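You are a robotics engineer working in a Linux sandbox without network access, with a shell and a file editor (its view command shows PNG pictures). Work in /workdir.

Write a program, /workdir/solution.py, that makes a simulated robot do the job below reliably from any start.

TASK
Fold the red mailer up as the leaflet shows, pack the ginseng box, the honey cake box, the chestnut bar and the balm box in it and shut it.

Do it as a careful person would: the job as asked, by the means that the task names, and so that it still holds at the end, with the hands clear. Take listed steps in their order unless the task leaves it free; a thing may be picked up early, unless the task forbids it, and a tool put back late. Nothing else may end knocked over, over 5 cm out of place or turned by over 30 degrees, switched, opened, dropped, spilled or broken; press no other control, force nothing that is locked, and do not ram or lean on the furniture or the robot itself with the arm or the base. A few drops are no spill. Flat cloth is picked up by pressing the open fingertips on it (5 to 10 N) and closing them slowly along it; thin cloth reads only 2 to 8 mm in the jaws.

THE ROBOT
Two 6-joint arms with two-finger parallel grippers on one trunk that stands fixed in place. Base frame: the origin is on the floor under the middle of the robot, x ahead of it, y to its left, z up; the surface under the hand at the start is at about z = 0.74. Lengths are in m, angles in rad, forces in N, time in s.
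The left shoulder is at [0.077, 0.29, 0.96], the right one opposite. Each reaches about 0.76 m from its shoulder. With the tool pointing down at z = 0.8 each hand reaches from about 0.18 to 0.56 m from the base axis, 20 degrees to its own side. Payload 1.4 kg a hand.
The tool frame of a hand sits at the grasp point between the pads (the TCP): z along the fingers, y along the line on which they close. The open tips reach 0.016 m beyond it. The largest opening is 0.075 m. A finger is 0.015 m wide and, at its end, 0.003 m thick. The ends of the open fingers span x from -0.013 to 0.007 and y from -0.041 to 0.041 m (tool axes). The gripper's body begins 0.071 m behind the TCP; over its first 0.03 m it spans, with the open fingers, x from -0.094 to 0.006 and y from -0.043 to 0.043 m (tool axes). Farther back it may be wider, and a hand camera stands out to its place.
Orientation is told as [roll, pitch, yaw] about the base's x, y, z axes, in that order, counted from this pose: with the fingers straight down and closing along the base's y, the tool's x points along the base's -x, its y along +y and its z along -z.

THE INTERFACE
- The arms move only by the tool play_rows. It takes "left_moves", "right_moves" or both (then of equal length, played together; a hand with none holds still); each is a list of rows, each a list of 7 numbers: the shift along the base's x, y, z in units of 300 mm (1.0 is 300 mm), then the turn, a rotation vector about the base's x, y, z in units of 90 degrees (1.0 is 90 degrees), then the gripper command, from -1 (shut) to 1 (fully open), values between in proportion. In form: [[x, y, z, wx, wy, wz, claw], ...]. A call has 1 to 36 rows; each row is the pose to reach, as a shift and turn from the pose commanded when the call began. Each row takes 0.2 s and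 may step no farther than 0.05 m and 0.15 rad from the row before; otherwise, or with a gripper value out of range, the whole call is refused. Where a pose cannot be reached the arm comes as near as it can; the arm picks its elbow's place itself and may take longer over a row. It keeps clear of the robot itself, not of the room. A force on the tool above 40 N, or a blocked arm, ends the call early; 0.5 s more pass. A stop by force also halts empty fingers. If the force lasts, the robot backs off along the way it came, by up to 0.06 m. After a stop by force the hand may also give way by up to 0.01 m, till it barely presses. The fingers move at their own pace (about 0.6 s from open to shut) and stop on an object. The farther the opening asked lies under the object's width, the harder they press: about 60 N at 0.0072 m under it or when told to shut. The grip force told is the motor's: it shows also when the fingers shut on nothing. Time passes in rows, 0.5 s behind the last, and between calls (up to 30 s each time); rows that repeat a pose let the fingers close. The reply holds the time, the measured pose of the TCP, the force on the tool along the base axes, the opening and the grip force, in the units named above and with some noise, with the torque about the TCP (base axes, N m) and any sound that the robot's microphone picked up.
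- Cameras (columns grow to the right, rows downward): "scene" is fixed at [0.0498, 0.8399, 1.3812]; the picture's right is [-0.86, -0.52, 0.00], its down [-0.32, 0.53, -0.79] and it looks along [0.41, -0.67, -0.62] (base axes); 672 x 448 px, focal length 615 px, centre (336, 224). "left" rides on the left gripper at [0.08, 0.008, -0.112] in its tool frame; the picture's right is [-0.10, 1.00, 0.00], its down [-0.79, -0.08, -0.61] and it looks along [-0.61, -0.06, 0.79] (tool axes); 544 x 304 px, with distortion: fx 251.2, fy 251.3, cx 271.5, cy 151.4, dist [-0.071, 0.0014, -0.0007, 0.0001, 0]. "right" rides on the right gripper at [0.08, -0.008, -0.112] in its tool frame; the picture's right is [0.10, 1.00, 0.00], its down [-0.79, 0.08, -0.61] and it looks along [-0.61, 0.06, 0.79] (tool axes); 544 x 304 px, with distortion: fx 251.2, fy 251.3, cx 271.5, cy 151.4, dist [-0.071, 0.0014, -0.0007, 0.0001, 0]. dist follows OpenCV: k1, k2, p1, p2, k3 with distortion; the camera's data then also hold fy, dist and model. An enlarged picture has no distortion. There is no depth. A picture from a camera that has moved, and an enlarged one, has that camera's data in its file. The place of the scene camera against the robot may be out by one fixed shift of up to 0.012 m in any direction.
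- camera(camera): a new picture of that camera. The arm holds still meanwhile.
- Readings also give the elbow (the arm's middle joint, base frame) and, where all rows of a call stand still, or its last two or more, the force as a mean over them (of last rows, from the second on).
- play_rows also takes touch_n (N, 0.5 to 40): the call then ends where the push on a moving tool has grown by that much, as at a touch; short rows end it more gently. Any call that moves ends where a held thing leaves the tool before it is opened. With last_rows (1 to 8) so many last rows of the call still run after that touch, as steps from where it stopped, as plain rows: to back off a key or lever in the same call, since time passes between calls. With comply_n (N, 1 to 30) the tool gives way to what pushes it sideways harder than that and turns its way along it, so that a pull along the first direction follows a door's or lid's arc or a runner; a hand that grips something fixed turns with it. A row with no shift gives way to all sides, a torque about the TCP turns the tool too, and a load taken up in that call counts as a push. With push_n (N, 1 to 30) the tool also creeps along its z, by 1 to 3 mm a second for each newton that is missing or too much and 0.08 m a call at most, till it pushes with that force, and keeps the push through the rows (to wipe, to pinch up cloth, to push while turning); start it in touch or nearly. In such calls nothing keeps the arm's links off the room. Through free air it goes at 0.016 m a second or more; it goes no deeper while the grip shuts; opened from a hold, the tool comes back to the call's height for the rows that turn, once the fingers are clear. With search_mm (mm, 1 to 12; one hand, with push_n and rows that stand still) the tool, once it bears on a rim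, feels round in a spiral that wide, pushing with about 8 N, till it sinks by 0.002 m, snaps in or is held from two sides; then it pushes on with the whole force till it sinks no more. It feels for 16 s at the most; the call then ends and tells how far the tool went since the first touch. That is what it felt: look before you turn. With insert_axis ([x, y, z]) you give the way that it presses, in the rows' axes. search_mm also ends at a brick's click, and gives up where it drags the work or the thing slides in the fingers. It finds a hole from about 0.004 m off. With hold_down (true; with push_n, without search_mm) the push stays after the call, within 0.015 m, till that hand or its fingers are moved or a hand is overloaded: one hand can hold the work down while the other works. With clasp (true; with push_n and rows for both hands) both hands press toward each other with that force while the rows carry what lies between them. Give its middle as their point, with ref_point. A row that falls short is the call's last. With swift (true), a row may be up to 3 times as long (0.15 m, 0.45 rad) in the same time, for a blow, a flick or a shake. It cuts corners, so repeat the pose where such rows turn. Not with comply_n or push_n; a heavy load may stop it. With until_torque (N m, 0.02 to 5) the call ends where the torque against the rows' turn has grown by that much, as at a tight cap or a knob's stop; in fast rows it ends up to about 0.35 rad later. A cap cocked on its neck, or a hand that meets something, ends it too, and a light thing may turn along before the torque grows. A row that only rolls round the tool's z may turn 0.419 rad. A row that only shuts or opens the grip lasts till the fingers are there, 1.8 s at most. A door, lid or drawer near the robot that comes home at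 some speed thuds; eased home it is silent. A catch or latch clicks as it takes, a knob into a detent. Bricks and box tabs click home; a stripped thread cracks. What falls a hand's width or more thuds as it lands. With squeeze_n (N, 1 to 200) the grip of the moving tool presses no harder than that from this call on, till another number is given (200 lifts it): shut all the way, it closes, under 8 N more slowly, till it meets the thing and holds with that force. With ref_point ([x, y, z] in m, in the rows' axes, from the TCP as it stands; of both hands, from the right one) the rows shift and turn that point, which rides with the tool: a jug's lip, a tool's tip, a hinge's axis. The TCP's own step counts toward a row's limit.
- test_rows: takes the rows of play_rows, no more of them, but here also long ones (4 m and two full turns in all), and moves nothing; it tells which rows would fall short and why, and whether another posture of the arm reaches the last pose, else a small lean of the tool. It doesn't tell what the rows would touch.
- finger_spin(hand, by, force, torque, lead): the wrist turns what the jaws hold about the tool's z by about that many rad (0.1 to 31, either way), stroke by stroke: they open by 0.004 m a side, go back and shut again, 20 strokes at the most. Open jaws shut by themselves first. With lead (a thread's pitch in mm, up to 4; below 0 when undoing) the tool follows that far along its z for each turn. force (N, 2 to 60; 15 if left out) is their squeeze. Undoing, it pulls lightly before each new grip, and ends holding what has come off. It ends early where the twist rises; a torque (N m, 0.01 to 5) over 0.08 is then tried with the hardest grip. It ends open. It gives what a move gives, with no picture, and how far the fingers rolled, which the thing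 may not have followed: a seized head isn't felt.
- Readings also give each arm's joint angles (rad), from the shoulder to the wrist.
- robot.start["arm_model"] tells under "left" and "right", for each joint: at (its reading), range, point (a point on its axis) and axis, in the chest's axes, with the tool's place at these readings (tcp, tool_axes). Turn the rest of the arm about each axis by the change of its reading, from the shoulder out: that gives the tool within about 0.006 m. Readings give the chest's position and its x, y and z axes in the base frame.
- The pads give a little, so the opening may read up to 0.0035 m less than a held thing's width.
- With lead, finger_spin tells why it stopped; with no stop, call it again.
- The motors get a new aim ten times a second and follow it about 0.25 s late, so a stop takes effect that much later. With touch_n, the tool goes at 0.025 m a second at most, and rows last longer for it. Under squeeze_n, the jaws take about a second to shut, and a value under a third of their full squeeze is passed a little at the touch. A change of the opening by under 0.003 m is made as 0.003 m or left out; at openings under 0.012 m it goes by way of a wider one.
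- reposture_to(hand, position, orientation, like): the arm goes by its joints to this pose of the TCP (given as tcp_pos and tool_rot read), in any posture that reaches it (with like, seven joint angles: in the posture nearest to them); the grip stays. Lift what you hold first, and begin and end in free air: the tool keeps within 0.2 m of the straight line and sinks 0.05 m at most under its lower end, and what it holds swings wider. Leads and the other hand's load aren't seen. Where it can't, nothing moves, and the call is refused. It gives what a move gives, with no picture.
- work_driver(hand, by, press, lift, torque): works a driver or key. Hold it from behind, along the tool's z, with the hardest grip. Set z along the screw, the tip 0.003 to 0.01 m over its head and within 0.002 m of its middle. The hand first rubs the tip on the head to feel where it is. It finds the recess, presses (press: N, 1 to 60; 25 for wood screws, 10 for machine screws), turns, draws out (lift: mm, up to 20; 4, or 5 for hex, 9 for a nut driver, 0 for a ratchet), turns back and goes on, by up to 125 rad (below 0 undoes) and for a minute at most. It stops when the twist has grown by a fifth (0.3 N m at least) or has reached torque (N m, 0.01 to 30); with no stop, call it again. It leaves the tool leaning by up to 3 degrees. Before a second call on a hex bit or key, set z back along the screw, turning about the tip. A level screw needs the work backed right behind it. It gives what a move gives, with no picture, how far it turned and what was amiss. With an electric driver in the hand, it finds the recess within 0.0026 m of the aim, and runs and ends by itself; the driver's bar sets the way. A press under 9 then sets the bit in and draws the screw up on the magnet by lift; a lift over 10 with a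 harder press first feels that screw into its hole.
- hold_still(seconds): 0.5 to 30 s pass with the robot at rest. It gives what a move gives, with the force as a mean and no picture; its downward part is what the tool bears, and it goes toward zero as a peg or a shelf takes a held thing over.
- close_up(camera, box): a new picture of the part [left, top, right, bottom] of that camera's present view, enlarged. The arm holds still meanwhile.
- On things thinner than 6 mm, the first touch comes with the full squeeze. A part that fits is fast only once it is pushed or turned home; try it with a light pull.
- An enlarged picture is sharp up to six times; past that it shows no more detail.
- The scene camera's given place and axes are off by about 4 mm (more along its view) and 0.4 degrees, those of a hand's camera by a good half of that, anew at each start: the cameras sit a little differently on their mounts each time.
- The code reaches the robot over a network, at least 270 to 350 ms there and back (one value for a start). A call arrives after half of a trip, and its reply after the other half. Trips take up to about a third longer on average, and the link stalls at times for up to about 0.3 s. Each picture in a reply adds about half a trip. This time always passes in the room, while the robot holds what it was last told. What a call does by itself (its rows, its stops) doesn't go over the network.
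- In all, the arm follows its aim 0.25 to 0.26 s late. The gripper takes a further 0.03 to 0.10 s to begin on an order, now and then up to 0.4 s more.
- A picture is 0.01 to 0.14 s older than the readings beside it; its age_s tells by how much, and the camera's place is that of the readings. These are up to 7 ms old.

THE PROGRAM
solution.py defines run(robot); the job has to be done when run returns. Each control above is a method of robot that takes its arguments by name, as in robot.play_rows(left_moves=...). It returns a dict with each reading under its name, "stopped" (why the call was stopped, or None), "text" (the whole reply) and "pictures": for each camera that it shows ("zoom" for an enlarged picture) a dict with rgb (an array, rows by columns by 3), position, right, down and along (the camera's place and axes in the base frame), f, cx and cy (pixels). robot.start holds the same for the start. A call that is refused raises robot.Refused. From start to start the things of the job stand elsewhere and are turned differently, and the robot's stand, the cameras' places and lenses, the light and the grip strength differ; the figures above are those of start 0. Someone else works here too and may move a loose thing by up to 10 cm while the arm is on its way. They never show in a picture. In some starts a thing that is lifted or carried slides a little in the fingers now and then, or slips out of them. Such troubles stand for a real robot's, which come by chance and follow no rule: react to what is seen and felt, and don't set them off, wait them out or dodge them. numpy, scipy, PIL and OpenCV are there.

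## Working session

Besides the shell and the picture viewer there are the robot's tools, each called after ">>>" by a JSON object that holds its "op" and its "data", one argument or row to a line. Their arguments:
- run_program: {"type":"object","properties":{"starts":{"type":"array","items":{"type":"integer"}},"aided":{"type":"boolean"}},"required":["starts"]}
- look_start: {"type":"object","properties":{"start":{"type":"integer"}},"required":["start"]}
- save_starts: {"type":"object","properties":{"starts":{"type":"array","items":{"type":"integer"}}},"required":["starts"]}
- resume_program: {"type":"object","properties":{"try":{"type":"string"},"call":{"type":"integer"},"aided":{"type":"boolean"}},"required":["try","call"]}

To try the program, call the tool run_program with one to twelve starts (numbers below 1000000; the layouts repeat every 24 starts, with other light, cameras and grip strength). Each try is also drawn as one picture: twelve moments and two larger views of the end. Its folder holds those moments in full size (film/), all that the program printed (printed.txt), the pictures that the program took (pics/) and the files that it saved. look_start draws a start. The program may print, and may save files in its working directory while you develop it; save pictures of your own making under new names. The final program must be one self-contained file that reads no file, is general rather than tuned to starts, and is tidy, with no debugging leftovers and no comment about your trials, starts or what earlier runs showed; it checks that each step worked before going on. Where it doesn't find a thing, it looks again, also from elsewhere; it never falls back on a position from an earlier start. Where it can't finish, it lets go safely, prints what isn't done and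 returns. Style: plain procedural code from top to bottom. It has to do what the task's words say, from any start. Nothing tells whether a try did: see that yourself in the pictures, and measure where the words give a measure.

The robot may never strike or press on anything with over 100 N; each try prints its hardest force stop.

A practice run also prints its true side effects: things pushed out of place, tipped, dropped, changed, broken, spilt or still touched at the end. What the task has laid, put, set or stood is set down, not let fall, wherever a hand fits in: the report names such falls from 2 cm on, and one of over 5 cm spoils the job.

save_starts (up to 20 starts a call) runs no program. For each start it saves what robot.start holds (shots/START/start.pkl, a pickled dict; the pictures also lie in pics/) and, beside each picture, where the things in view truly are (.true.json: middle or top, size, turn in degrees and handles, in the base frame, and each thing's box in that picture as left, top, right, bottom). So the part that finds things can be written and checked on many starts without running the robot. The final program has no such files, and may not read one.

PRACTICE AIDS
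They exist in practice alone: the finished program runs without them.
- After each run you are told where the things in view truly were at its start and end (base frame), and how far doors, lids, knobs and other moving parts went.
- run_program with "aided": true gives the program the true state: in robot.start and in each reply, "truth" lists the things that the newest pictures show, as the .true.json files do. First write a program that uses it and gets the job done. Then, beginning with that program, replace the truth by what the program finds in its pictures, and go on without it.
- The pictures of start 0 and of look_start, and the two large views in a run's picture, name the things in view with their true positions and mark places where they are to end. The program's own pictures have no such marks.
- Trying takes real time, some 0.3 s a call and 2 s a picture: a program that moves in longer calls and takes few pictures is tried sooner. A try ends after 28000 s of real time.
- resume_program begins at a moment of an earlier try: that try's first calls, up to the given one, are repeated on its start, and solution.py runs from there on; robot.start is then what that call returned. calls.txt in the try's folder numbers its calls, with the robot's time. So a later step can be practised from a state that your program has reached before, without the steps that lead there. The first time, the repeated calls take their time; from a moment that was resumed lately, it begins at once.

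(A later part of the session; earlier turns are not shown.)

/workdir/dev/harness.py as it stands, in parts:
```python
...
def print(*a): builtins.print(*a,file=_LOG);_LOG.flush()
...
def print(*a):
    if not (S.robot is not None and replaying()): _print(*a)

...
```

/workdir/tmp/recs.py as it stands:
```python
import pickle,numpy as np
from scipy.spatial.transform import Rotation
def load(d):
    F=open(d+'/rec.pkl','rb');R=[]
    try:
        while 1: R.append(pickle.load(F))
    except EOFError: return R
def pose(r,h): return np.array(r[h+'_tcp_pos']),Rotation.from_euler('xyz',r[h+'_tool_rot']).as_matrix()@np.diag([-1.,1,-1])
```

```bash
cd /workdir && awk '/== pack_all/,0' runs/056_start1/log.txt | cut -c1-230 | head -60
```

```text
== pack_all t970 #447  lfe=90 liw=90 llw=1 low=90 lwt=89 rfe=90 riw=89 rlw=-1 row=90 rwt=91 |M[1. 0. 1.] 1
look 0.08 #457 t983 err [ 0.5  0.  -0.4] lid=-1/-1 right wing=-2/-1 
held #463 r[ 59 55 119] lag[-2 3 4] F[-0.2 -1.6 0.9] fw=90 liw=91 low=90 lwt=89 l=-4 rbe=90 riw=89 rlw=156 row=90 rwt=90 |M[-1.  0.  1.] 1
look 0.07 #468 t1016 err [0.1 0.2 0.1] lid=-2/-4 right wing=90/93 
look 0.07 #480 t1038 err [ 1.8 -0.8 -0.4] lid=-2/-2 left wing=-1/1 
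held #486 l[-22 40 120] lag[4 1 3] F[ 0.5 -1  0 ] fw=91 lbe=90 liw=91 llw=72 lwt=88 l=-1 rbe=90 riw=89 row=90 rwt=90 |M[20. -4.  1.] -5
look 0.10 #491 t1070 err [-0.   3.3  0.1] lid=-2/-1 left wing=90/55 
pinched #494 l[-58 73 217] lag[-0 1 1] F[0.2 0.5 1 ] o2.4 g24 T-0.04 bw=89 fw=91 llw=55 l=-1 rbe=90 riw=89 rlw=92 row=90 rwt=90 tf=1 |M[1. 0. 1.] -0
bent #495 l[-57 49 200] lag[-1 2 -1] F[-1.2 -2.4 2.7] o2.5 g24 T0.12 fw=91 llw=55 lwt=88 rbe=90 riw=89 rlw=92 row=90 rwt=90 tf=77 |M[1. 0. 1.] -0
let go #498 l[-58 56 211] lag[-0 1 -0] F[-0  0.3 -0.2] o40.4 bw=89 fw=91 llw=55 rbe=90 riw=89 rlw=92 row=90 rwt=90 tf=44 |M[1. 0. 2.] 1
look 0.14 #502 t1105 err [ 0.7  1.  -0.6] lid=-0/-1 flap=44/44 
== fold_wings_and_flap t1113 #504  fw=91 llw=55 rbe=90 rfe=90 riw=89 rlw=92 row=90 rwt=90 tf=44 |M[ 1. -1.  1.] 1
look 0.07 #508 t1117 err [ 0.5 -0.3 -1. ] lid=-0/-1 flap=42/44 
(10, 54, 99) #511 l[ 29 54 225] lag[-1 -5 -3] F[-0.6 -0.6 -1 ] o74.9 r[38 74 42] lag[-0 -0 -0] F[-0.4 0.3 -0.9] bw=91 fw=91 l=9 rbe=90 rfe=90 riw=89 rlw=92 row=90 rwt=90 tf=48 |M[-0. -1.  1.] 1
(10, 54, 99) #512 l[ 29 49 223] lag[-1 -6 -2] F[-0.4 -0.2 0.7] o74.9 r[38 74 42] lag[-0 -0 -0] F[-0.6 0.2 -0.9] bw=91 fw=91 l=11 rbe=90 rfe=90 riw=89 rlw=92 row=90 rwt=90 tf=50 |M[-0. -1.  2.] 1
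(21, 66, 99) #513 l[ 30 23 202] lag[-2 -8 -5] F[0.2 2.8 3.3] o74.8 r[38 74 42] lag[-0 -0 -0] F[ 0.2 0.5 -0.3] bw=91 fw=91 l=21 rbe=90 rfe=90 riw=89 rlw=92 row=90 rwt=90 tf=61 |M[-0. -1.  1.] 1
(31, 78, 20) #514 l[ 31 -5 173] lag[-3 -8 -6] F[-1.8 0.6 4.1] o58.2 r[38 74 42] lag[-0 0 -0] F[ 0.1 0.9 -0.2] bw=91 fw=91 l=24 rbe=90 rfe=90 riw=89 rlw=92 row=90 rwt=90 tf=87 |M[-1. -1.  2.] 1
(38, 90, 8) #515 l[ 33 -9 154] lag[ -5 -17 -9] F[-2.4 1.3 7.7] o52.8 r[38 74 42] lag[-0 0 -0] F[ 0.2 0.3 -0.2] bw=91 llw=53 l=25 rbe=90 rfe=90 riw=89 rlw=92 row=90 rwt=90 tf=105 |M[-1. -1.  2.] 1
(38, 90, 8) #516 l[ 33 -10 152] lag[ -5 -24 -10] F[-2.7 3.8 9.2] o53.0 r[38 74 42] lag[-0 0 -0] F[-0 -0.7 0 ] bw=91 fw=91 l=25 rbe=90 rfe=90 riw=89 rlw=92 row=90 rwt=90 tf=106 |M[-1. -1.  2.] 1
(38, 90, 8) #517 l[ 33 -11 152] lag[ -5 -29 -11] F[-3.6 4.5 11 ] o53.2 g4 T0.02 r[38 74 42] lag[-0 0 -0] F[-0.1 0.1 -0.6] bw=91 fw=91 l=26 rbe=90 rfe=90 riw=89 rlw=92 row=90 rwt=90 tf=106 |M[-1. -1.  2.] 1
   !! stopped in row 3 (left hand): the held thing left the tool; the commanded pose is now the measured one
(43, 102, 2) #519 l[ 39 -13 141] lag[-11 -37 -15] F[-1.9 4.7 14.1] o46.5 g6 T-0.01 r[38 74 42] lag[0 0 0] F[ 0.5 -0.1 -0.5] bw=91 fw=91 l=25 rbe=90 rfe=90 riw=89 rlw=92 row=90 rwt=90 tf=124 |M[ 2. -9.  2.] -1
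(43, 102, 2) #520 l[ 41 -15 137] lag[-13 -44 -15] F[-3.8 5.7 15.7] o46.6 g6 T-0.04 r[38 74 42] lag[0 0 0] F[ 0.5 0.1 -0.2] bw=91 fw=91 l=26 rbe=90 rfe=90 riw=89 rlw=92 row=90 rwt=90 tf=126 |M[ 3. -9.  2.] -1
(43, 102, 2) #521 l[ 41 -14 136] lag[-13 -47 -15] F[-3.7 5.2 15.9] o46.7 g6 T-0.02 r[38 74 42] lag[0 0 0] F[ 0.2 -0.2 -0.1] bw=91 fw=91 l=26 rbe=90 rfe=90 riw=89 rlw=92 row=90 rwt=90 tf=126 |M[ 3. -9.  2.] -1
   !! stopped in row 2 (left hand): the held thing left the tool; the commanded pose is now the measured one
(48, 112) #523 l[ 44 -36 124] lag[-16 -28 -12] F[-1.4 5 10.4] o41.9 g7 T-0.06 r[38 74 42] lag[0 0 0] F[-0.7 0.4 1.7] bw=91 fw=91 l=25 rbe=90 rfe=90 riw=89 rlw=92 row=90 rwt=90 tf=140 |M[  5. -42.   1.] -3
   !! stopped in row 2 (left hand): the held thing left the tool; the commanded pose is now the measured one
(48, 112) #525 l[ 42 -36 122] lag[-14 -16 -8] F[2.2 2.2 5.2] o41.5 g4 T-0.05 r[38 74 42] lag[ 0 0 -0] F[-0.4 -0.1 -0.1] bw=91 fw=91 l=22 rbe=90 rfe=90 riw=89 rlw=92 row=90 rwt=90 tf=141 |M[  3. -51.   1.] -3
(48, 112) #526 l[ 40 -34 123] lag[-12 -7 -5] F[2.6 1.4 5.3] o41.3 g4 T-0.03 r[38 74 42] lag[ 0 0 -0] F[0.3 0.4 0.1] bw=91 fw=91 l=22 rbe=90 rfe=90 riw=89 rlw=92 row=90 rwt=90 tf=141 |M[  2. -51.   1.] -3
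   !! stopped in row 2 (left hand): the held thing left the tool; the commanded pose is now the measured one
(55, 116) #528 l[ 38 -28 115] lag[-10 -6 -6] F[3 1.2 3.3] o41.1 r[38 74 42] lag[0 0 0] F[-0.1 0.6 -0.4] bw=91 fw=91 l=20 rbe=90 rfe=90 riw=89 rlw=92 row=90 rwt=90 tf=138 |M[  3. -54.   1.] -3
(62, 116) #529 l[ 37 -29 108] lag[ -9 -10 -13] F[ 1.2 -4.9 15.6] o41.1 r[38 74 42] lag[0 0 0] F[-1  0.3 0.4] bw=91 fw=91 l=24 rbe=90 rfe=90 riw=89 rlw=92 row=90 rwt=90 tf=138 |M[  3. -54.   2.] -3
(62, 116) #530 l[ 38 -26 107] lag[-10 -15 -19] F[-0.1 -7 22.9] o41.5 g4 T0.69 r[38 74 42] lag[0 0 0] F[0.2 0.9 0.4] bw=90 fw=91 l=25 rbe=90 rfe=90 riw=89 rlw=92 row=90 rwt=90 tf=139 |M[  3. -54.   2.] -3 tilt1
(62, 116) #531 l[ 37 -27 104] lag[ -9 -20 -21] F[-1.9 -8 24.2] o41.4 g5 T0.72 r[38 74 42] lag[0 0 0] F[ 1.4 -0.5 -0.5] bw=90 fw=91 l=25 rbe=90 rfe=90 riw=89 rlw=92 row=90 rwt=90 tf=139 |M[  3. -53.   2.] -3 tilt1
(67, 114) #532 l[ 41 -25 99] lag[-13 -29 -29] F[-3.8 -9.1 29.2] o45.4 g5 T0.87 r[38 74 42] lag[0 0 0] F[-0.2 0.5 -1.1] bw=90 fw=91 l=26 rbe=90 rfe=90 riw=89 rlw=92 row=90 rwt=90 tf=130 |M[  7. -46.   2.] 1
(67, 114) #533 l[ 40 -27 97] lag[-12 -36 -33] F[ -6.2 -10.4 33.5] o45.3 g5 T0.65 r[38 74 42] lag[0 0 0] F[-0.2 -0.4 -0.4] bw=90 fw=91 l=27 rbe=90 rfe=90 riw=89 rlw=92 row=90 rwt=90 tf=130 |M[  7. -46.   2.] 1
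   !! stopped in row 2 (left hand): the force on the tool passed its limit at 42 N (the readings are from after the stop); the commanded pose is n
(67, 114) #534 l[ 43 -14 110] lag[0 0 0] F[-3.7 -4.6 11.4] o44.9 r[38 74 42] lag[0 0 0] F[ 0.3 -0.4 0.2] bw=90 fw=91 l=24 rbe=90 rfe=90 riw=89 rlw=92 row=90 rwt=90 tf=134 |M[  7. -46.   2.] 1
(71, 111) #535 l[ 43 -13 105] lag[-15 -21 -20] F[ 2.1 -8.7 24.4] o49.5 g9 T1.30 r[38 74 42] lag[0 0 0] F[-0.7 -0.3 -0.2] bw=90 fw=91 l=26 rbe=90 rfe=90 riw=89 rlw=92 row=90 rwt=90 tf=126 |M[  7. -45.   4.] 1 tilt2
   !! stopped in row 4 (left hand): the force on the tool passed its limit at 43 N (the readings are from after the stop); the commanded pose is n
(71, 111) #536 l[ 45 -2 114] lag[0 0 0] F[-2.4 -2.7 9.9] o48.8 g5 T0.12 r[38 74 42] lag[0 0 0] F[1.1 0.2 0.6] bw=90 fw=91 l=21 rbe=90 rfe=90 riw=89 rlw=92 row=90 rwt=90 tf=132 |M[  8. -44.   2.] 1
(71, 111) #537 l[ 43 -13 104] lag[-15 -22 -20] F[ 0.6 -7.6 23.6] o49.3 g8 T1.10 r[38 74 42] lag[0 0 0] F[-0.7 -0.4 1 ] bw=89 fw=91 l=26 rbe=90 rfe=90 riw=89 rlw=92 row=90 rwt=90 tf=125 |M[  8. -43.   3.] 1 tilt1
eased #538 l[ 42 -12 100] lag[-18 -41 -16] F[-0 -2 24] o75.0 r[38 77 43] lag[ 0 0 -1] F[ 0.2 -0.3 -0.3] bw=89 fw=91 l=26 rbe=90 rfe=90 riw=90 rlw=92 row=90 rwt=90 tf=109 |M[  6. -32.  13.] -0 tilt10
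   !! stopped in row 6 (left hand): the force on the tool passed its limit at 41 N (the readings are from after the stop); the commanded pose is n
down #539 l[ 51 21 115] lag[0 0 0] F[-1.1 -0.6 8.7] o75.0 bw=89 llw=55 l=9 rbe=90 rfe=90 riw=90 rlw=92 row=90 rwt=90 tf=111 |M[  8. -30.   4.] -0 tilt2
look 0.10 #546 t1185 err [-0.1  1.2 -0.7] lid=9/10 flap=76/72 
(21, 66, 99) #549 l[ 28 24 200] lag[-0 -2 -1] F[1 2.1 0.1] o75.0 r[38 75 41] lag[ 0 -1 1] F[-0.1 0.6 -0.4] bw=90 fw=90 llw=55 l=16 rfe=90 riw=90 rlw=92 row=90 rwt=90 tf=79 |M[ 1. -1.  1.] 1
(31, 78, 20) #550 l[ 29 -5 173] lag[-1 -2 -2] F[-1.7 -0.6 0.6] o59.9 r[38 75 41] lag[ 0 -1 1] F[ 1.1 1.3 -0.4] bw=91 fw=90 llw=55 l=19 rfe=90 riw=90 rlw=92 row=90 rwt=90 tf=91 |M[ 1. -1.  1.] 1
(38, 90, 8) #551 l[ 32  4 161] lag[ -4 -23 -11] F[-1.1 0.8 7.8] o53.8 g13 T-0.07 r[38 75 41] lag[ 0 -1 1] F[ 0.4 0.6 -0.1] bw=91 fw=90 llw=55 l=13 rfe=90 riw=90 rlw=92 row=90 rwt=90 tf=112 |M[ 3. -8.  1.] 1
(38, 90, 8) #552 l[ 32 -5 151] lag[ -4 -34 -12] F[-3.2 2.7 11.4] o54.3 g15 T-0.06 r[38 75 41] lag[ 0 -1 1] F[0.2 0.4 0.5] bw=91 fw=90 llw=55 l=18 rfe=90 riw=90 rlw=92 row=90 rwt=90 tf=114 |M[ 3. -8.  1.] 1
(38, 90, 8) #553 l[ 32 -8 151] lag[ -4 -42 -12] F[-3.7 1.8 11.7] o54.9 g19 T-0.07 r[38 75 41] lag[ 0 -1 1] F[ 1  1.1 -0.3] bw=91 fw=90 llw=55 l=18 rfe=90 riw=90 rlw=92 row=90 rwt=90 tf=113 |M[ 5. -8.  1.] 1
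   !! stopped in row 3 (left hand): the held thing left the tool; the commanded pose is now the measured one
(43, 102, 2) #555 l[ 39 -31 135] lag[-11 -30 -10] F[-1.4 5.6 12.8] o46.3 g4 T-0.01 r[38 75 41] lag[ 0 0 -0] F[ 0.6 -0.3 0.3] bw=91 fw=90 llw=54 l=25 rfe=90 riw=90 rlw=92 row=90 rwt=90 tf=130 |M[ 10. -33.   2.] 2
(43, 102, 2) #556 l[ 39 -31 134] lag[-11 -19 -8] F[-0.9 3.1 7 ] o46.1 r[38 75 41] lag[ 0 0 -0] F[ 0.4 -0.5 -1.1] bw=91 fw=90 llw=53 l=25 rfe=90 riw=90 rlw=92 row=90 rwt=90 tf=131 |M[ 10. -34.   2.] 2
(43, 102, 2) #557 l[ 39 -29 135] lag[-11 -11 -6] F[0.2 2.3 6 ] o46.0 r[38 75 41] lag[ 0 0 -0] F[ 0.6 -0.1 0.5] bw=91 fw=90 llw=52 l=25 rfe=90 riw=90 rlw=92 row=90 rwt=90 tf=131 |M[ 10. -34.   2.] 2
(48, 112) #558 l[ 39 -24 129] lag[-11 -10 -9] F[1.1 2.3 6.8] o41.2 r[38 75 41] lag[ 0 0 -0] F[-0.9 -0  0.4] bw=91 fw=90 llw=51 l=25 rfe=90 riw=90 rlw=92 row=90 rwt=90 tf=139 |M[ 11. -35.   2.] 2
(55, 116) #559 l[ 39 -21 119] lag[-11 -17 -14] F[0.1 2.8 6.5] o41.3 g4 T-0.06 r[38 75 41] lag[ 0 0 -0] F[-0.3 0.7 0.8] bw=91 fw=90 llw=50 l=25 rfe=90 riw=90 rlw=92 row=90 rwt=90 tf=138 |M[ 11. -35.   2.] 2
   !! stopped in row 1 (left hand): the held thing left the tool; the commanded pose is now the measured one
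(55, 116) #561 l[ 41 -22 115] lag[-13 -23 -16] F[-1.7 2.6 9.4] o41.5 g5 T-0.07 r[38 75 41] lag[0 0 0] F[-0.6 0.1 -0.5] bw=91 fw=90 llw=55 l=25 rfe=90 riw=90 rlw=92 row=90 rwt=90 tf=136 |M[ 12. -36.   1.] 1
(55, 116) #562 l[ 41 -23 115] lag[-13 -28 -17] F[-1.8 3.5 7.7] o41.7 g6 T-0.15 r[38 75 41] lag[0 0 0] F[ 0.5 -0  0.1] bw=91 fw=90 llw=54 l=25 rfe=90 riw=90 rlw=92 row=90 rwt=90 tf=136 |M[ 12. -36.   1.] 1
```

```bash
cd /workdir && cat tmp/ts.py; for s in 1 5 12 15 7 8 10 16 19; do echo "-- $s"; awk '/== pack_all/,/== fold_wings/' runs/056_start$s/log.txt | grep -E "^held|wing=|pack_all" | cut -c1-170; done
```

```text
"""tmp/ts.py run a b [hands] : per-call angles"""
import sys; sys.path.insert(0,'/workdir/tmp')
import numpy as np,glob
from recs import load,pose
d=glob.glob('/workdir/runs/'+sys.argv[1]+'*')[0];R=load(d);a,b=int(sys.argv[2]),int(sys.argv[3]);hs=[h for h in('left','right') if h[0] in (sys.argv[4] if len(sys.argv)>4 else '')]
want=sys.argv[5].split(',') if len(sys.argv)>5 else None
m=None
for i,(n,r) in enumerate(R[:b+1]):
    t={x['name']:x for x in r.get('truth',[])};m=t.get('red mailer',m)
    if i<a: continue
    y=np.radians(m['yaw']);A=np.array([[np.cos(y),-np.sin(y),0],[np.sin(y),np.cos(y),0],[0,0,1]]);o=np.array([*m['centre'][:2],.74]);s=''
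    for h in hs:
        if h+'_tcp_pos' in r:
            p,Q=pose(r,h);s+=' '+h[0]+str(np.round(A.T@(p+.016*Q[:,2]-o)*1e3).astype(int))+' F'+str(np.round(A.T@r[h+'_ft_force'],1))
    ks={''.join(w[0] for w in n.split()[2:]):x['now'] for n,x in sorted(t.items()) if 'now' in x}
    print(i,r.get('t'),' '.join(s.split()),' '.join(f"{k}={v:.0f}" for k,v in ks.items() if (k in want if want else abs(v)>1.5)))
-- 1
== pack_all t970 #447  lfe=90 liw=90 llw=1 low=90 lwt=89 rfe=90 riw=89 rlw=-1 row=90 rwt=91 |M[1. 0. 1.] 1
look 0.08 #457 t983 err [ 0.5  0.  -0.4] lid=-1/-1 right wing=-2/-1 
held #463 r[ 59 55 119] lag[-2 3 4] F[-0.2 -1.6 0.9] fw=90 liw=91 low=90 lwt=89 l=-4 rbe=90 riw=89 rlw=156 row=90 rwt=90 |M[-1.  0.  1.] 1
look 0.07 #468 t1016 err [0.1 0.2 0.1] lid=-2/-4 right wing=90/93 
look 0.07 #480 t1038 err [ 1.8 -0.8 -0.4] lid=-2/-2 left wing=-1/1 
held #486 l[-22 40 120] lag[4 1 3] F[ 0.5 -1  0 ] fw=91 lbe=90 liw=91 llw=72 lwt=88 l=-1 rbe=90 riw=89 row=90 rwt=90 |M[20. -4.  1.] -5
look 0.10 #491 t1070 err [-0.   3.3  0.1] lid=-2/-1 left wing=90/55 
-- 5
== pack_all t1044 #483  lfe=90 liw=89 llw=1 low=90 lwt=90 rfe=90 riw=89 rlw=-1 row=90 rwt=90 |M[0. 0. 1.] 1
look 0.06 #493 t1058 err [ 1.1 -0.1 -0.5] lid=-1/-1 right wing=-2/-1 
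held #499 r[ 59 56 118] lag[-3 3 5] F[ 0.4 -2.3 -0.1] fw=90 liw=89 low=90 lwt=90 l=-4 rbe=90 riw=89 rlw=154 row=90 rwt=90 |M[-1.  1.  1.] 1
look 0.05 #504 t1089 err [-0.2 -0.8 -1.3] lid=-1/-4 right wing=90/92 
look 0.07 #516 t1114 err [ 0.4 -1.2 -0.4] lid=-2/-1 left wing=0/1 
held #522 l[-64 58 124] lag[ 46 -16 -1] F[-12.9  3.5  1 ] fw=91 lbe=90 liw=89 llw=124 low=90 lwt=90 l=13 riw=89 row=90 rwt=90 |M[25. -4.  2.] -6
look 0.08 #527 t1146 err [-1.8  1.8  0.2] lid=3/1 left wing=90/73 
-- 12
== pack_all t1052 #454  lfe=90 liw=89 llw=1 low=90 lwt=90 rfe=90 riw=88 rlw=-1 row=90 rwt=91 |M[ 1. -1.  1.] 0
look 0.09 #465 t1067 err [-0.4  0.8  0.3] lid=-0/-1 right wing=-2/-1 
held #471 r[ 59 56 119] lag[-2 4 4] F[ 1 -1.3 0.1] fw=90 liw=89 low=90 lwt=90 l=-4 rbe=90 riw=89 rlw=159 row=90 rwt=91 |M[-2. -1.  1.] 1
look 0.06 #476 t1099 err [-0.7 -0.2 -0. ] lid=-1/-4 right wing=90/95 
look 0.10 #488 t1125 err [-1.2 -1.7 -0.5] lid=-2/-1 left wing=0/1 
held #494 l[-63 58 125] lag[ 45 -17 -2] F[-11.6  5.1  2.3] fw=91 lbe=90 liw=90 llw=122 low=90 lwt=90 l=13 riw=89 row=90 rwt=91 |M[27. -4.  2.] -5
look 0.12 #499 t1158 err [-2.6  1.5  0.5] lid=3/1 left wing=90/72 
-- 15
== pack_all t811 #383  lfe=90 liw=89 llw=1 low=90 lwt=91 rfe=90 riw=89 rlw=-1 row=90 rwt=90 |M[-1.  0.  1.] -0
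look 0.06 #393 t824 err [ 1.4 -0.1  0.4] lid=0/-0 right wing=-2/-1 
held #399 r[ 60 55 119] lag[-2 4 4] F[ 0.5 -1.4 0.2] fw=90 liw=89 low=90 lwt=90 l=-4 rbe=90 riw=89 rlw=157 row=90 rwt=90 |M[-1. -0.  1.] 1
look 0.05 #404 t853 err [ 1.  -2.6  0. ] lid=-1/-4 right wing=90/93 
look 0.06 #415 t874 err [ 0.8 -3.   0.5] lid=-2/-4 left wing=-3/1 
held #421 l[-57 58 126] lag[-10  3 -3] F[ 3.1 -3.8 1.7] fw=90 lbe=90 liw=89 llw=126 lwt=90 l=-13 rbe=90 riw=90 row=90 rwt=90 |M[-2.  0.  1.] -1
look 0.07 #426 t904 err [-0.9 -1.7  0. ] lid=-2/-13 left wing=90/55 
-- 7
== pack_all t927 #429  lfe=90 liw=89 llw=1 low=90 lwt=90 rfe=90 riw=88 rlw=-1 row=90 rwt=91 |M[0. 1. 1.] 1
look 0.08 #439 t940 err [ 1.   2.3 -0.2] lid=0/-1 right wing=-3/-1 
held #445 r[ 60 56 118] lag[-2 3 5] F[ 0.7 -1.1 -0.1] fw=90 liw=90 low=90 lwt=90 l=-4 rbe=90 riw=89 rlw=157 row=90 rwt=91 |M[0. 0. 1.] 1
look 0.08 #450 t971 err [ 1.4  1.3 -0.2] lid=-1/-4 right wing=90/94 
look 0.09 #461 t995 err [-1.1  2.4 -0.4] lid=-1/-1 left wing=0/1 
held #467 l[-60 58 118] lag[3 3 5] F[-0.1 -1.4 -0.5] fw=90 lbe=90 liw=90 llw=155 low=90 lwt=90 l=-4 riw=89 row=90 rwt=90 |M[3. 1. 1.] -1
look 0.09 #472 t1025 err [-1.1  3.7  0.6] lid=-1/-4 left wing=90/92 
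-- 8
== pack_all t879 #410  lfe=90 liw=90 llw=1 low=90 lwt=89 rfe=90 riw=89 rlw=-1 row=90 rwt=90 |M[ 1. -1.  1.] -0
look 0.13 #421 t893 err [0.5 0.3 0.3] lid=-0/-1 right wing=-2/-1 
held #427 r[ 59 56 119] lag[-2 3 4] F[-0 -1.1 0.7] fw=90 liw=90 low=90 lwt=89 l=-4 rbe=90 riw=89 rlw=154 row=90 rwt=90 |M[-1.  1.  1.] 1
look 0.10 #432 t922 err [-0.9 -0.5 -0.1] lid=-1/-4 right wing=93/92 
look 0.10 #443 t945 err [ 1.2 -0.3 -0.2] lid=-2/-1 left wing=0/1 
held #449 l[-60 57 119] lag[2 3 4] F[ 0.3 -1.6 0.4] fw=90 lbe=90 liw=90 llw=156 low=90 lwt=89 l=-4 riw=90 row=90 rwt=90 |M[2. 1. 1.] -1
look 0.11 #454 t975 err [ 0.6  1.2 -0.4] lid=-2/-4 left wing=92/93 
-- 10
== pack_all t1147 #504  lfe=90 liw=91 llw=1 low=90 lwt=89 rbe=90 riw=90 rlw=-1 row=90 rwt=90 |M[-1.  1.  1.] -1
look 0.07 #514 t1160 err [0.3 0.  0.1] lid=-0/-1 right wing=-2/-1 
held #520 r[ 60 55 119] lag[-3 4 4] F[ 1.7 -2.2 -0.2] fw=90 liw=91 low=90 lwt=88 l=-4 rbe=90 riw=90 rlw=157 row=90 rwt=89 |M[-1.  1.  1.] -0
look 0.05 #525 t1192 err [-0.3 -1.5  0.5] lid=-1/-4 right wing=90/94 
look 0.07 #536 t1215 err [-1.6 -0.5  0.5] lid=-1/-2 left wing=0/1 
held #542 l[-60 57 117] lag[3 4 6] F[-0.2 -1.7 0.9] fw=90 lbe=90 liw=91 llw=158 low=90 lwt=88 l=-4 riw=90 row=90 rwt=89 |M[-1.  3.  1.] -1
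look 0.07 #547 t1246 err [-2.8 -0.3  0.5] lid=-1/-4 left wing=90/94 
-- 16
== pack_all t928 #416  lfe=90 liw=90 llw=1 low=90 lwt=90 rfe=90 riw=89 rlw=-1 row=90 rwt=91 |M[-1. -1.  1.] -0
look 0.07 #426 t941 err [ 2.7  0.8 -0. ] lid=-0/-1 right wing=-2/-1 
held #432 r[ 59 56 120] lag[-1 3 3] F[ 0.8 -1  0.4] fw=90 liw=90 low=90 lwt=90 l=-4 rbe=90 riw=89 rlw=159 row=90 rwt=90 |M[-2. -1.  1.] 1
look 0.06 #437 t972 err [ 1.  -2.6 -0.5] lid=-1/-4 right wing=90/95 
look 0.08 #448 t995 err [ 0.6 -0.9 -0.6] lid=-2/-2 left wing=-1/1 
held #454 l[-60 58 118] lag[2 4 5] F[-1.1 -1.7 -1.2] fw=90 lbe=90 liw=90 llw=156 low=90 lwt=90 l=-4 riw=89 row=90 rwt=90 |M[0. 0. 1.] -0
look 0.09 #459 t1027 err [ 1.  -0.1 -0.4] lid=-1/-4 left wing=90/93 
-- 19
== pack_all t912 #412  lfe=90 liw=89 llw=1 low=90 lwt=90 rfe=90 riw=88 rlw=-1 row=90 rwt=91 |M[0. 0. 1.] -0
look 0.08 #423 t926 err [-0.4  1.3  0.6] lid=0/-1 right wing=-2/-1 
held #429 r[ 59 57 118] lag[-2 3 5] F[ 1.1 -2  0.1] fw=90 liw=89 low=90 lwt=90 l=-4 rbe=90 riw=89 rlw=161 row=90 rwt=91 |M[-1. -1.  1.] 0
look 0.07 #434 t956 err [0.  0.1 0.2] lid=-1/-4 right wing=90/96 
look 0.09 #447 t980 err [-1.4  3.1  0.2] lid=-1/-1 left wing=1/1 
held #453 l[-58 57 117] lag[4 4 6] F[-1.2 -1.8 0 ] fw=91 lbe=90 liw=89 llw=150 low=90 lwt=90 l=-5 riw=89 row=90 rwt=91 |M[11. -3.  1.] -1
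look 0.11 #458 t1010 err [-1.3  5.2 -0.2] lid=-1/-5 left wing=90/89 
```

```bash
cd /workdir && cat src/15_model.py; python3 tmp/ts.py 056_start1 480 492 l llw,l,bw,lwt 2>&1 | cut -c1-200
```

```text
# ---------------------------------------------------------------- the mailer's shape

def both_halves(outline):
    return outline + [(-u, v) for u, v in outline[::-1]]


# name: (parent, a point of its crease, the way in which it leaves the crease, outline), all on the flat blank
PANELS = {
    'base': (None, None, None, both_halves([(108.3, -66.5), (108.3, 66.5)])),
    'front': ('base', (0, -66.5), (0, -1), both_halves([(0.1, -119), (6.5, -121), (10, -124.5), (12, -129.8), (105.5, -129.8), (105.5, -66.5)])),
    'back': ('base', (0, 66.5), (0, 1), both_halves([(105.5, 66.5), (105.5, 129.5)])),
    'lid': ('back', (0, 129.5), (0, 1), both_halves([(99.3, 129.5), (99.3, 259)])),
    'flap': ('lid', (0, 259), (0, 1), both_halves([(93.5, 259), (93.5, 297), (91.5, 304), (88, 309.5), (81, 314), (74, 315.8)])),
}
for side, s in SIDE.items():
    ear = [(105, 70.3), (165, 70.3), (168.7, 74), (168.7, 112), (144.5, 124.8), (105, 127.5)]
    for name, parent, crease, outline in (
            ('front ear', 'front', 105, [(u, -v) for u, v in ear]),
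            ('back ear', 'back', 105, ear),
            ('wing', 'lid', 97.5, [(97.5, 132), (109, 134), (116, 137.7), (123, 143.4), (135.5, 157.7), (149.3, 181),
                                   (152.4, 188.4), (152.4, 233.3), (97.5, 254)]),
            ('outer', 'base', 108.3, [(108.3, -68.3), (171.3, -68.3), (171.3, 68.3), (108.3, 68.3)]),
            ('top', side + ' outer', 171.3, [(171.3, -66), (178.1, -64), (178.1, 64), (171.3, 66)]),
            ('inner', side + ' top', 178.1, [(178.1, -64), (241, -61), (241, 61), (178.1, 64)])):
        PANELS[f'{side} {name}'] = parent, (s * crease, 0), (s, 0), [(s * u, v) for u, v in outline]


def panel_poses(folds):
    """The turn and shift that take each panel from the flat blank to its place, for fold angles in degrees."""
    poses = {'base': (np.eye(3), np.zeros(3))}
    for name, (parent, crease, way, _) in PANELS.items():
        if parent:
            axes, shift = poses[parent]
            spin, pivot = turn(np.cross((*way, 0), (0, 0, np.radians(folds.get(name, 0))))), np.array([*crease, 1.5])
            poses[name] = axes @ spin, shift + axes @ (pivot - spin @ pivot)
    return poses


def outlines(folds):
    """The corners of every panel in the mailer's frame."""
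    return {name: np.array([(u, v, 1.5) for u, v in PANELS[name][3]]) @ axes.T + shift
            for name, (axes, shift) in panel_poses(folds).items()}
480 1117.3 l[-205 13 126] F[-0.1 -0.2 -0.9] llw=1 lwt=90 l=-1
481 1118.8 l[-205 13 126] F[-0.1 -0.2 1. ] bw=89 llw=1 lwt=90
482 1120.3 l[-205 15 126] F[ 0.9 0.5 -0.8] bw=89 llw=1 lwt=90
483 1121.6 l[-205 15 126] F[-0. 0.7 -0.4] bw=89 llw=1 lwt=90
484 1123.1 l[-205 15 126] F[0.1 0.6 0.2] bw=89 llw=1 lwt=90
485 1124.6 l[-205 15 126] F[ 0.4 -0.1 -0.2] bw=89 llw=1 lwt=90
486 None  bw=89 llw=1 lwt=90
487 None  bw=89 llw=1 lwt=90
488 None  bw=89 llw=1 lwt=90
489 1134.7 l[-130 102 127] F[0. 0. 0.1] llw=1 lwt=90
490 1140.5 l[-95 56 128] F[-6.8 5.5 0.8] llw=97 lwt=90 l=14
491 1142.2 l[-93 52 131] F[-11.7 5.7 0.1] llw=112 lwt=90 l=13
492 1143.8 l[-91 53 130] F[-15. 4. 2.4] llw=121 lwt=90 l=13
```

```bash
cd /workdir && sed -i "s|d=glob.glob('/workdir/runs/'+sys.argv\[1\]+'\*')\[0\]|d=sorted(glob.glob('/workdir/runs/'+sys.argv[1]+'*'),key=len)[0]|" tmp/ts.py && python3 - <<'E'
import sys; sys.path.insert(0,'tmp')
from recs import load,pose
import numpy as np
np.set_printoptions(precision=3,suppress=True,linewidth=200)
R=load('runs/056_start3')
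for i in list(range(64,69))+list(range(75,84)):
    n,r=R[i]
    if 'right_tcp_pos' in r: print(i,n,r['t'],np.array(r['right_tcp_pos']),np.degrees(r['right_tool_rot']).round(0),np.degrees(r['right_joint angles']).round(0),r['right_ft_force'],r['stopped'])
print(R[78][1]['text'][:1500])
E
cat src/20_see.py | sed -n 150,293p
```

```text
64 play_rows 115.8 [ 0.466 -0.052  0.773] [-1. -3. 28.] [31. 65.  0. 51. 60. 91.  4.] [0.1, 0.2, 0.0] None
65 play_rows 117.6 [ 0.466 -0.052  0.773] [-1. -3. 28.] [31. 65.  0. 51. 60. 91.  4.] [0.4, -0.6, 0.0] stopped in row 5 (left hand): the force on the tool changed by as much as was asked; the commanded pose now lies on the row's line, as far along as the tool got
66 play_rows 119.6 [ 0.466 -0.052  0.759] [-1. -3. 28.] [31. 66.  0. 52. 58. 91.  4.] [-0.7, -0.6, 2.0] stopped in row 6 (right hand): the force on the tool changed by as much as was asked; the commanded pose now lies on the row's line, as far along as the tool got
67 play_rows 122.8 [ 0.496 -0.058  0.752] [-0. -4. 27.] [29. 76.  0. 34. 66. 90.  2.] [2.3, 3.5, 6.3] None
68 play_rows 124.2 [ 0.504 -0.055  0.758] [ 0. -6. 27.] [29. 76.  0. 34. 65. 90.  2.] [0.3, 0.9, 7.9] None
75 play_rows 141.2 [ 0.47  -0.063  0.772] [-1. -3. 27.] [30. 66.  0. 51. 61. 91.  3.] [0.4, 1.1, 1.5] None
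76 play_rows 143.1 [ 0.47  -0.063  0.772] [-1. -3. 27.] [30. 66.  0. 51. 61. 91.  3.] [0.6, -0.1, -0.2] stopped in row 5 (left hand): the force on the tool changed by as much as was asked; the commanded pose now lies on the row's line, as far along as the tool got
77 play_rows 144.9 [ 0.471 -0.062  0.759] [-1. -3. 27.] [30. 67.  0. 51. 59. 91.  3.] [0.1, -0.3, 1.3] stopped in row 5 (right hand): the force on the tool changed by as much as was asked; the commanded pose now lies on the row's line, as far along as the tool got
78 play_rows 147.4 [ 0.49  -0.062  0.747] [-0. -2. 27.] [29. 77.  0. 34. 67. 90.  2.] [2.6, 1.2, -0.9] None
79 play_rows 149.1 [ 0.498 -0.061  0.738] [-0. -2. 27.] [29. 85.  0. 18. 74. 90.  1.] [1.5, 0.6, -1.0] None
80 play_rows 150.9 [ 0.498 -0.061  0.778] [-0. -3. 27.] [29. 82.  0. 16. 79. 90.  1.] [0.2, -0.2, -0.1] None
81 play_rows 153.7 [ 0.348 -0.159  0.959] [-2.  4.  3.] [23. 24.  0. 81. 80. 90. 21.] [-1.0, -0.6, -0.3] stopped in row 7 (right hand): the arm was blocked; the commanded pose is now the measured one
82 play_rows 155.2 [ 0.345 -0.161  0.958] [-2.  5.  3.] [23. 25.  0. 81. 81. 90. 21.] [-2.1, 0.5, -0.8] None
83 play_rows 156.3 [ 0.341 -0.163  0.956] [-3.  6.  3.] [23. 24.  0. 82. 80. 90. 21.] [-0.6, 0.2, 0.0] None
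t: 147.4
left_tcp_pos: [0.4336, 0.1862, 0.7598]
left_tool_rot: [0.002, -0.267, -0.429]
left_ft_force: [3.2, 0.8, 7.9]
left_torque: [0.05, -0.03, -0.02]
left_opening: 0.0
left_finger_force: 41.6
left_joint angles: [0.295, 0.653, 0.0, 1.88, 0.346, 1.538, -0.129]
left_elbow: [0.232, 0.2471, 1.1701]
right_tcp_pos: [0.4905, -0.062, 0.7471]
right_tool_rot: [-0.007, -0.033, 0.476]
right_ft_force: [2.6, 1.2, -0.9]
right_torque: [0.0, 0.02, 0.0]
right_opening: 0.0
right_finger_force: 41.5
right_joint angles: [0.504, 1.346, 0.0, 0.585, 1.178, 1.578, 0.03]
right_elbow: [0.303, -0.1661, 1.0191]
left joints allow a turn about the tool's z of: [1.92, -2.269]
right joints allow a turn about the tool's z of: [2.094, -2.094]
chest position: [0.0, -0.0001, 0.9602]
chest axes: [[1.0, 0.0, 0.0001], [0.0, 1.0, 0.0], [-0.0001, 0.0, 1.0]]
            limbs += [(pitch, wrist, 0.05), (wrist, palm, 0.07), (palm, tips, 0.045), (palm, eye, 0.025)]
        for start, end, radius in limbs:
            points = (np.linspace(start, end, 14) - position) @ axes
            points = points[(np.abs(points[:, :2]) < 1.6 * points[:, 2:]).all(1)]
            for pixel, depth in zip(project(view, points).astype(int), points[:, 2]):
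                cv2.circle(clear, pixel.tolist(), int(view['f'] * radius / depth), 0, -1)
    return clear


def picture(camera):
    return as_view(camera, S.robot.camera(camera=camera)['pictures'][camera])


def camera_pose(view, errors=None):
    errors = (errors or S.errors)[view['camera']]
    position, axes = view['mount'][0] + errors[-6:-3], turn(errors[-3:]) @ view['mount'][1]
    if view['camera'] in HANDS:
        tcp, tool_axes = true_pose(view['camera'], *view['read'], errors, view['lines'])
        position, axes = tcp + tool_axes @ position, tool_axes @ axes
    return position, axes


def eye_of(pose, place=None):
    """A camera's pose in the frame of the mailer, which stands at a place (x, y, yaw)."""
    x, y, yaw = frame() if place is None else place
    axes = yawed(yaw)
    return (pose[0] - (x, y, TABLE)) @ axes * 1000, axes.T @ pose[1]


def calibrate(views, place_doubt=(0.015, 0.015, 3)):
    """Learns the errors of the arms and the cameras, and where the flat blank lies, from pictures of it."""
    arm = [0.012, 0.012, 0.012, 0.06, 0.035, 0.05] + [0.008] * 3 + [0.007] * 3 + [0.0022] * 3 + [0.004] * 3
    doubt = np.diag(arm + arm + [0.008] * 3 + [0.007] * 3) if S.doubt is None else S.doubt

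    def corrected(x):
        return {name: S.errors[name] + part for name, part in zip(S.errors, np.split(x, (18, 36, 42)))}

    def model(x):
        errors = corrected(x)
        return [eye_of(camera_pose(view, errors), frame() + x[42:]) for view in views], {}

    x, covariance, found = fit(views, model, block_diag(doubt, np.diag(place_doubt)), (36, 28, 20, 14, 9, 5, 3, 3))
    S.errors, S.doubt = corrected(x), np.linalg.cholesky(covariance[:42, :42])
    set_frame(*(frame() + x[42:]))
    for hand in S.sent:
        S.aim[hand] = (*true_pose(hand, *S.sent[hand]), S.aim[hand][2])
        S.pos[hand], S.rot[hand] = true_pose(hand, *S.read[hand])
    return found


def red_within(views, place, corners):
    """The areas (cm2) of red and of other colours that the pictures show within the mailer's panels."""
    areas = np.zeros(2)
    for view in views:
        position, axes = eye_of(view['pose'], place)
        drawn = np.zeros(view['small'].shape, np.uint8)
        for points in corners:
            points = (points - position) @ axes
            if (points[:, 2] > 20).all():
                cv2.fillPoly(drawn, [np.round(project(view, points) * 4).astype(np.int32)], 1, shift=4)
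        inside = view['small'][drawn > 0] * (0.4 * np.linalg.norm(position) / view['f']) ** 2
        areas += inside.clip(0).sum(), -inside.clip(None, 0).sum()
    return areas


def settle(views, loose, place, folds):
    """Fits the mailer's place and its loose panels to the edges in pictures, from angles at which the panels cover most red."""
    folds = dict(folds)

    def model(x):
        wobbles = x[3 + len(loose):].reshape(-1, 3)
        eyes = [eye_of((view['pose'][0], turn(wobble) @ view['pose'][1]), place + x[:3]) for view, wobble in zip(views, wobbles)]
        return eyes, {**folds, **{name: folds.get(name, 0) + change for name, change in zip(loose, x[3:])}}

    for again in (True, False):
        x = fit(views, model, np.diag([0.008, 0.008, 3] + [8] * len(loose) + [0.003] * 3 * len(views)), (24, 16, 10, 6, 4, 3))[0]
        place, folds, changed = place + x[:3], model(x)[1], False
        for name in loose if again else ():
            angles = [folds[name], *range(0, 131, 10)]
            gains = [np.subtract(*red_within(views, place, outlines({**folds, name: angle}).values())) for angle in angles]
            if max(gains) > gains[0] + 15:
                folds[name], changed = angles[np.argmax(gains)], True
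        if not changed:
            return red_within(views, place, outlines(folds).values()), place, folds


def match(views, loose):
    """Fits the mailer to pictures; where it is not as expected, searches round about for it."""
    views = [dict(view, pose=camera_pose(view)) for view in views]
    (red, other), place, folds = settle(views, loose, frame(), S.folds)
    if other > 0.03 * red or any(abs(folds[name] - S.folds.get(name, 0)) > 15 for name in loose):
        shifts, corners = np.linspace(-0.1, 0.1, 11), outlines(S.folds).values()
        places = [frame() + (x, y, yaw) for x in shifts for y in shifts for yaw in (-12, 0, 12)]
        elsewhere = settle(views, loose, max(places, key=lambda place: np.subtract(*red_within(views, place, corners))), S.folds)
        if np.subtract(*elsewhere[0]) > 1.03 * (red - other):
            (red, other), place, folds = elsewhere
    set_frame(*place)
    S.folds = folds
    return other / (red + other + 1)


def look(*loose):
    """Finds anew where the partly folded mailer stands, and the angles of the panels named."""
    return match([picture(camera) for camera in ('scene',) + HANDS], loose)


# ---------------------------------------------------------------- the table from above

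CELL = 0.004
GROUND = np.stack(np.meshgrid(np.arange(0.08, 1, CELL), np.arange(-0.85, 0.8, CELL), [TABLE], indexing='ij'), -1)[:, :, 0]


def from_above(view, image, height=0):
    """An image that belongs to a view, laid out on the table or on a level above it; 0 where the camera does not see."""
    position, axes = camera_pose(view)
    return sample(image, project(view, (GROUND + height * UP - position) @ axes))


def stencil(polygons, yaw, reach):
    """Polygons (mm), turned by a yaw and drawn in the table's cells about the middle of a square."""
    drawn = np.zeros((2 * reach + 1, 2 * reach + 1), np.uint8)
    for corners in polygons:
        cells = np.asarray(corners, float)[:, :2] @ yawed(yaw)[:2, :2].T / 1000 / CELL + reach
        cv2.fillPoly(drawn, [np.round(cells[:, ::-1] * 16).astype(np.int32)], 1, shift=4)
    return drawn.astype(np.float32)


def against_surroundings(shape, width):
    """The filter that takes the mean within a shape less the mean in a band around it."""
    band = cv2.dilate(shape, np.ones((3, 3)), iterations=width) - shape
    return shape / shape.sum() - band / band.sum()


def find_blank(views):
    """Searches the whole table for the flat blank; gives the share of it that the best place explains."""
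    red = np.stack([from_above(view, view['red']) for view in views])
    red, best = red.sum(0) / np.maximum(np.abs(red).sum(0), 0.5), (0, None)
    for yaw in range(-270, 90, 4):
        match = cv2.filter2D(red, -1, against_surroundings(stencil(outlines({}).values(), yaw, 92), 8) / 2, borderType=cv2.BORDER_CONSTANT)
        if match.max() > best[0]:
            best = match.max(), (*GROUND.reshape(-1, 3)[match.argmax(), :2], yaw)
    if best[1]:
        set_frame(*best[1])
    return best[0]
```

View /workdir/runs/056_start3/film.png

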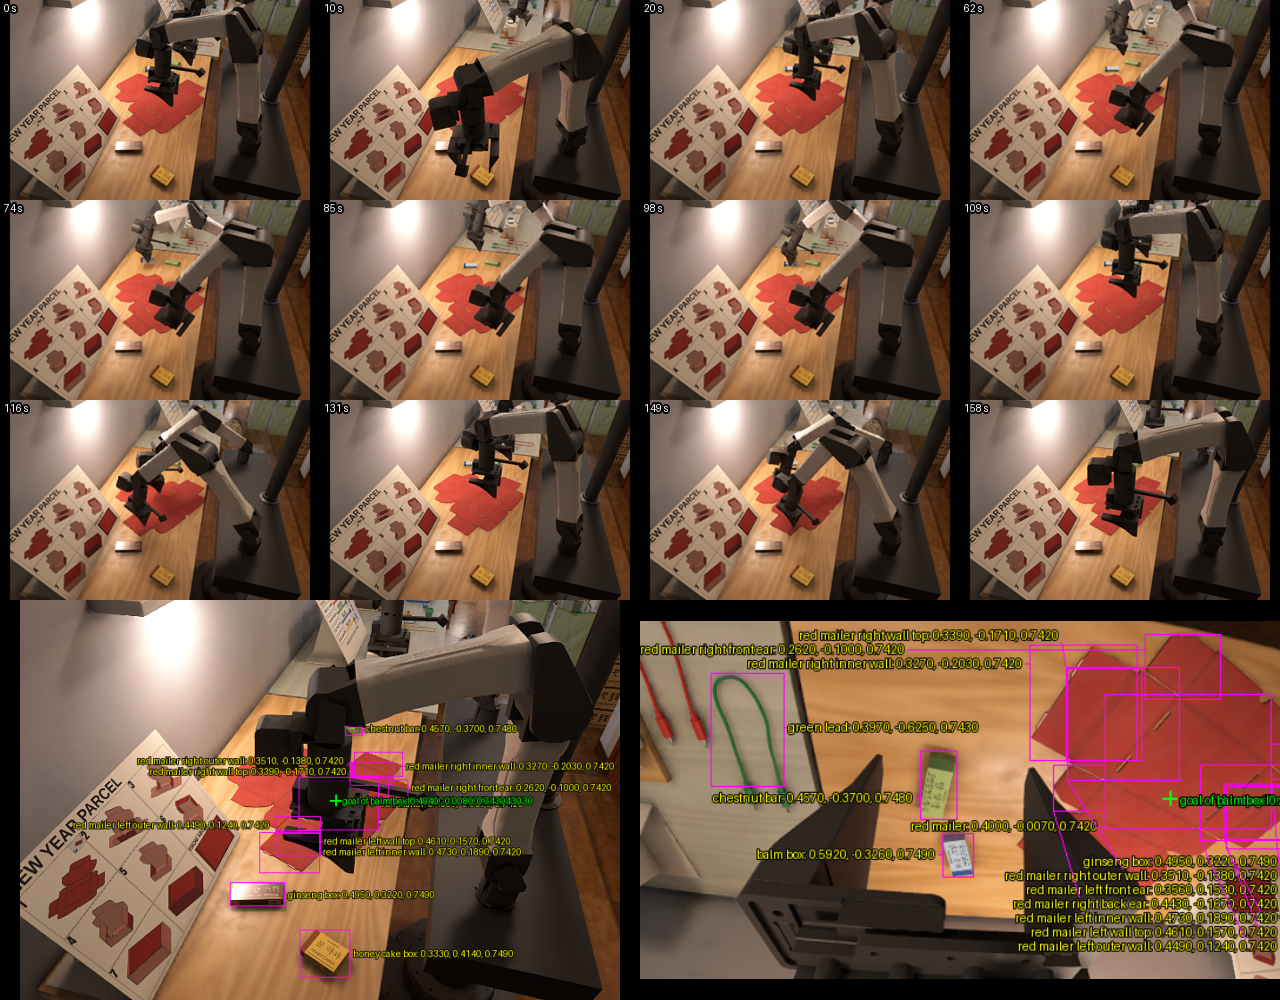

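```bash
cd /workdir && ls runs/056_start3/film runs/056_start3 | head -60; python3 - <<'E'
from PIL import Image
import glob
fs=sorted(glob.glob('runs/056_start3/film/*'))
print(fs)
ims=[Image.open(f).convert('RGB') for f in (fs[8],fs[10])]
w,h=ims[0].size;print(w,h)
out=Image.new('RGB',(1200,600))
for i,im in enumerate(ims): out.paste(im.crop((int(w*.25),0,int(w*.25+h*.8),int(h*.8))).resize((600,600)),(600*i,0))
out.save('tmp/m1.png')
E
tail -5 runs/056_start3/printed.txt; grep -n "" runs/056_start3/calls.txt | sed -n 76,83p | cut -c1-300
```

```text
runs/056_start3:
calls.txt
film
film.png
log.txt
pics
printed.txt
rec.idx
rec.pkl
solution.py
v002_left.pkl
v003_right.pkl
v005_left.pkl
v006_right.pkl
v008_left.pkl
v009_right.pkl
v010_scene.pkl
v012_left.pkl
v013_right.pkl
v014_scene.pkl
v016_left.pkl
v017_right.pkl
v019_left.pkl
v020_right.pkl
v022_left.pkl
v023_right.pkl
v025_left.pkl
v026_right.pkl
v028_left.pkl
v029_right.pkl
v031_left.pkl
v032_right.pkl
v034_right.pkl
v048_right.pkl
v059_right.pkl
v061_left.pkl
v062_right.pkl
v063_scene.pkl
v072_left.pkl
v073_right.pkl
v074_scene.pkl

runs/056_start3/film:
00_0s.png
01_10s.png
02_20s.png
03_62s.png
04_74s.png
05_85s.png
06_98s.png
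07_109s.png
08_116s.png
09_131s.png
10_149s.png
11_158s.png
['runs/056_start3/film/00_0s.png', 'runs/056_start3/film/01_10s.png', 'runs/056_start3/film/02_20s.png', 'runs/056_start3/film/03_62s.png', 'runs/056_start3/film/04_74s.png', 'runs/056_start3/film/05_85s.png', 'runs/056_start3/film/06_98s.png', 'runs/056_start3/film/07_109s.png', 'runs/056_start3/film/08_116s.png', 'runs/056_start3/film/09_131s.png', 'runs/056_start3/film/10_149s.png', 'runs/056_start3/film/11_158s.png']
640 400
76:76 143.1 s play_rows
77:77 144.9 s play_rows
78:78 147.4 s play_rows
79:79 149.1 s play_rows
80:80 150.9 s play_rows
81:81 153.7 s play_rows
82:82 155.2 s play_rows
83:83 156.3 s play_rows
```

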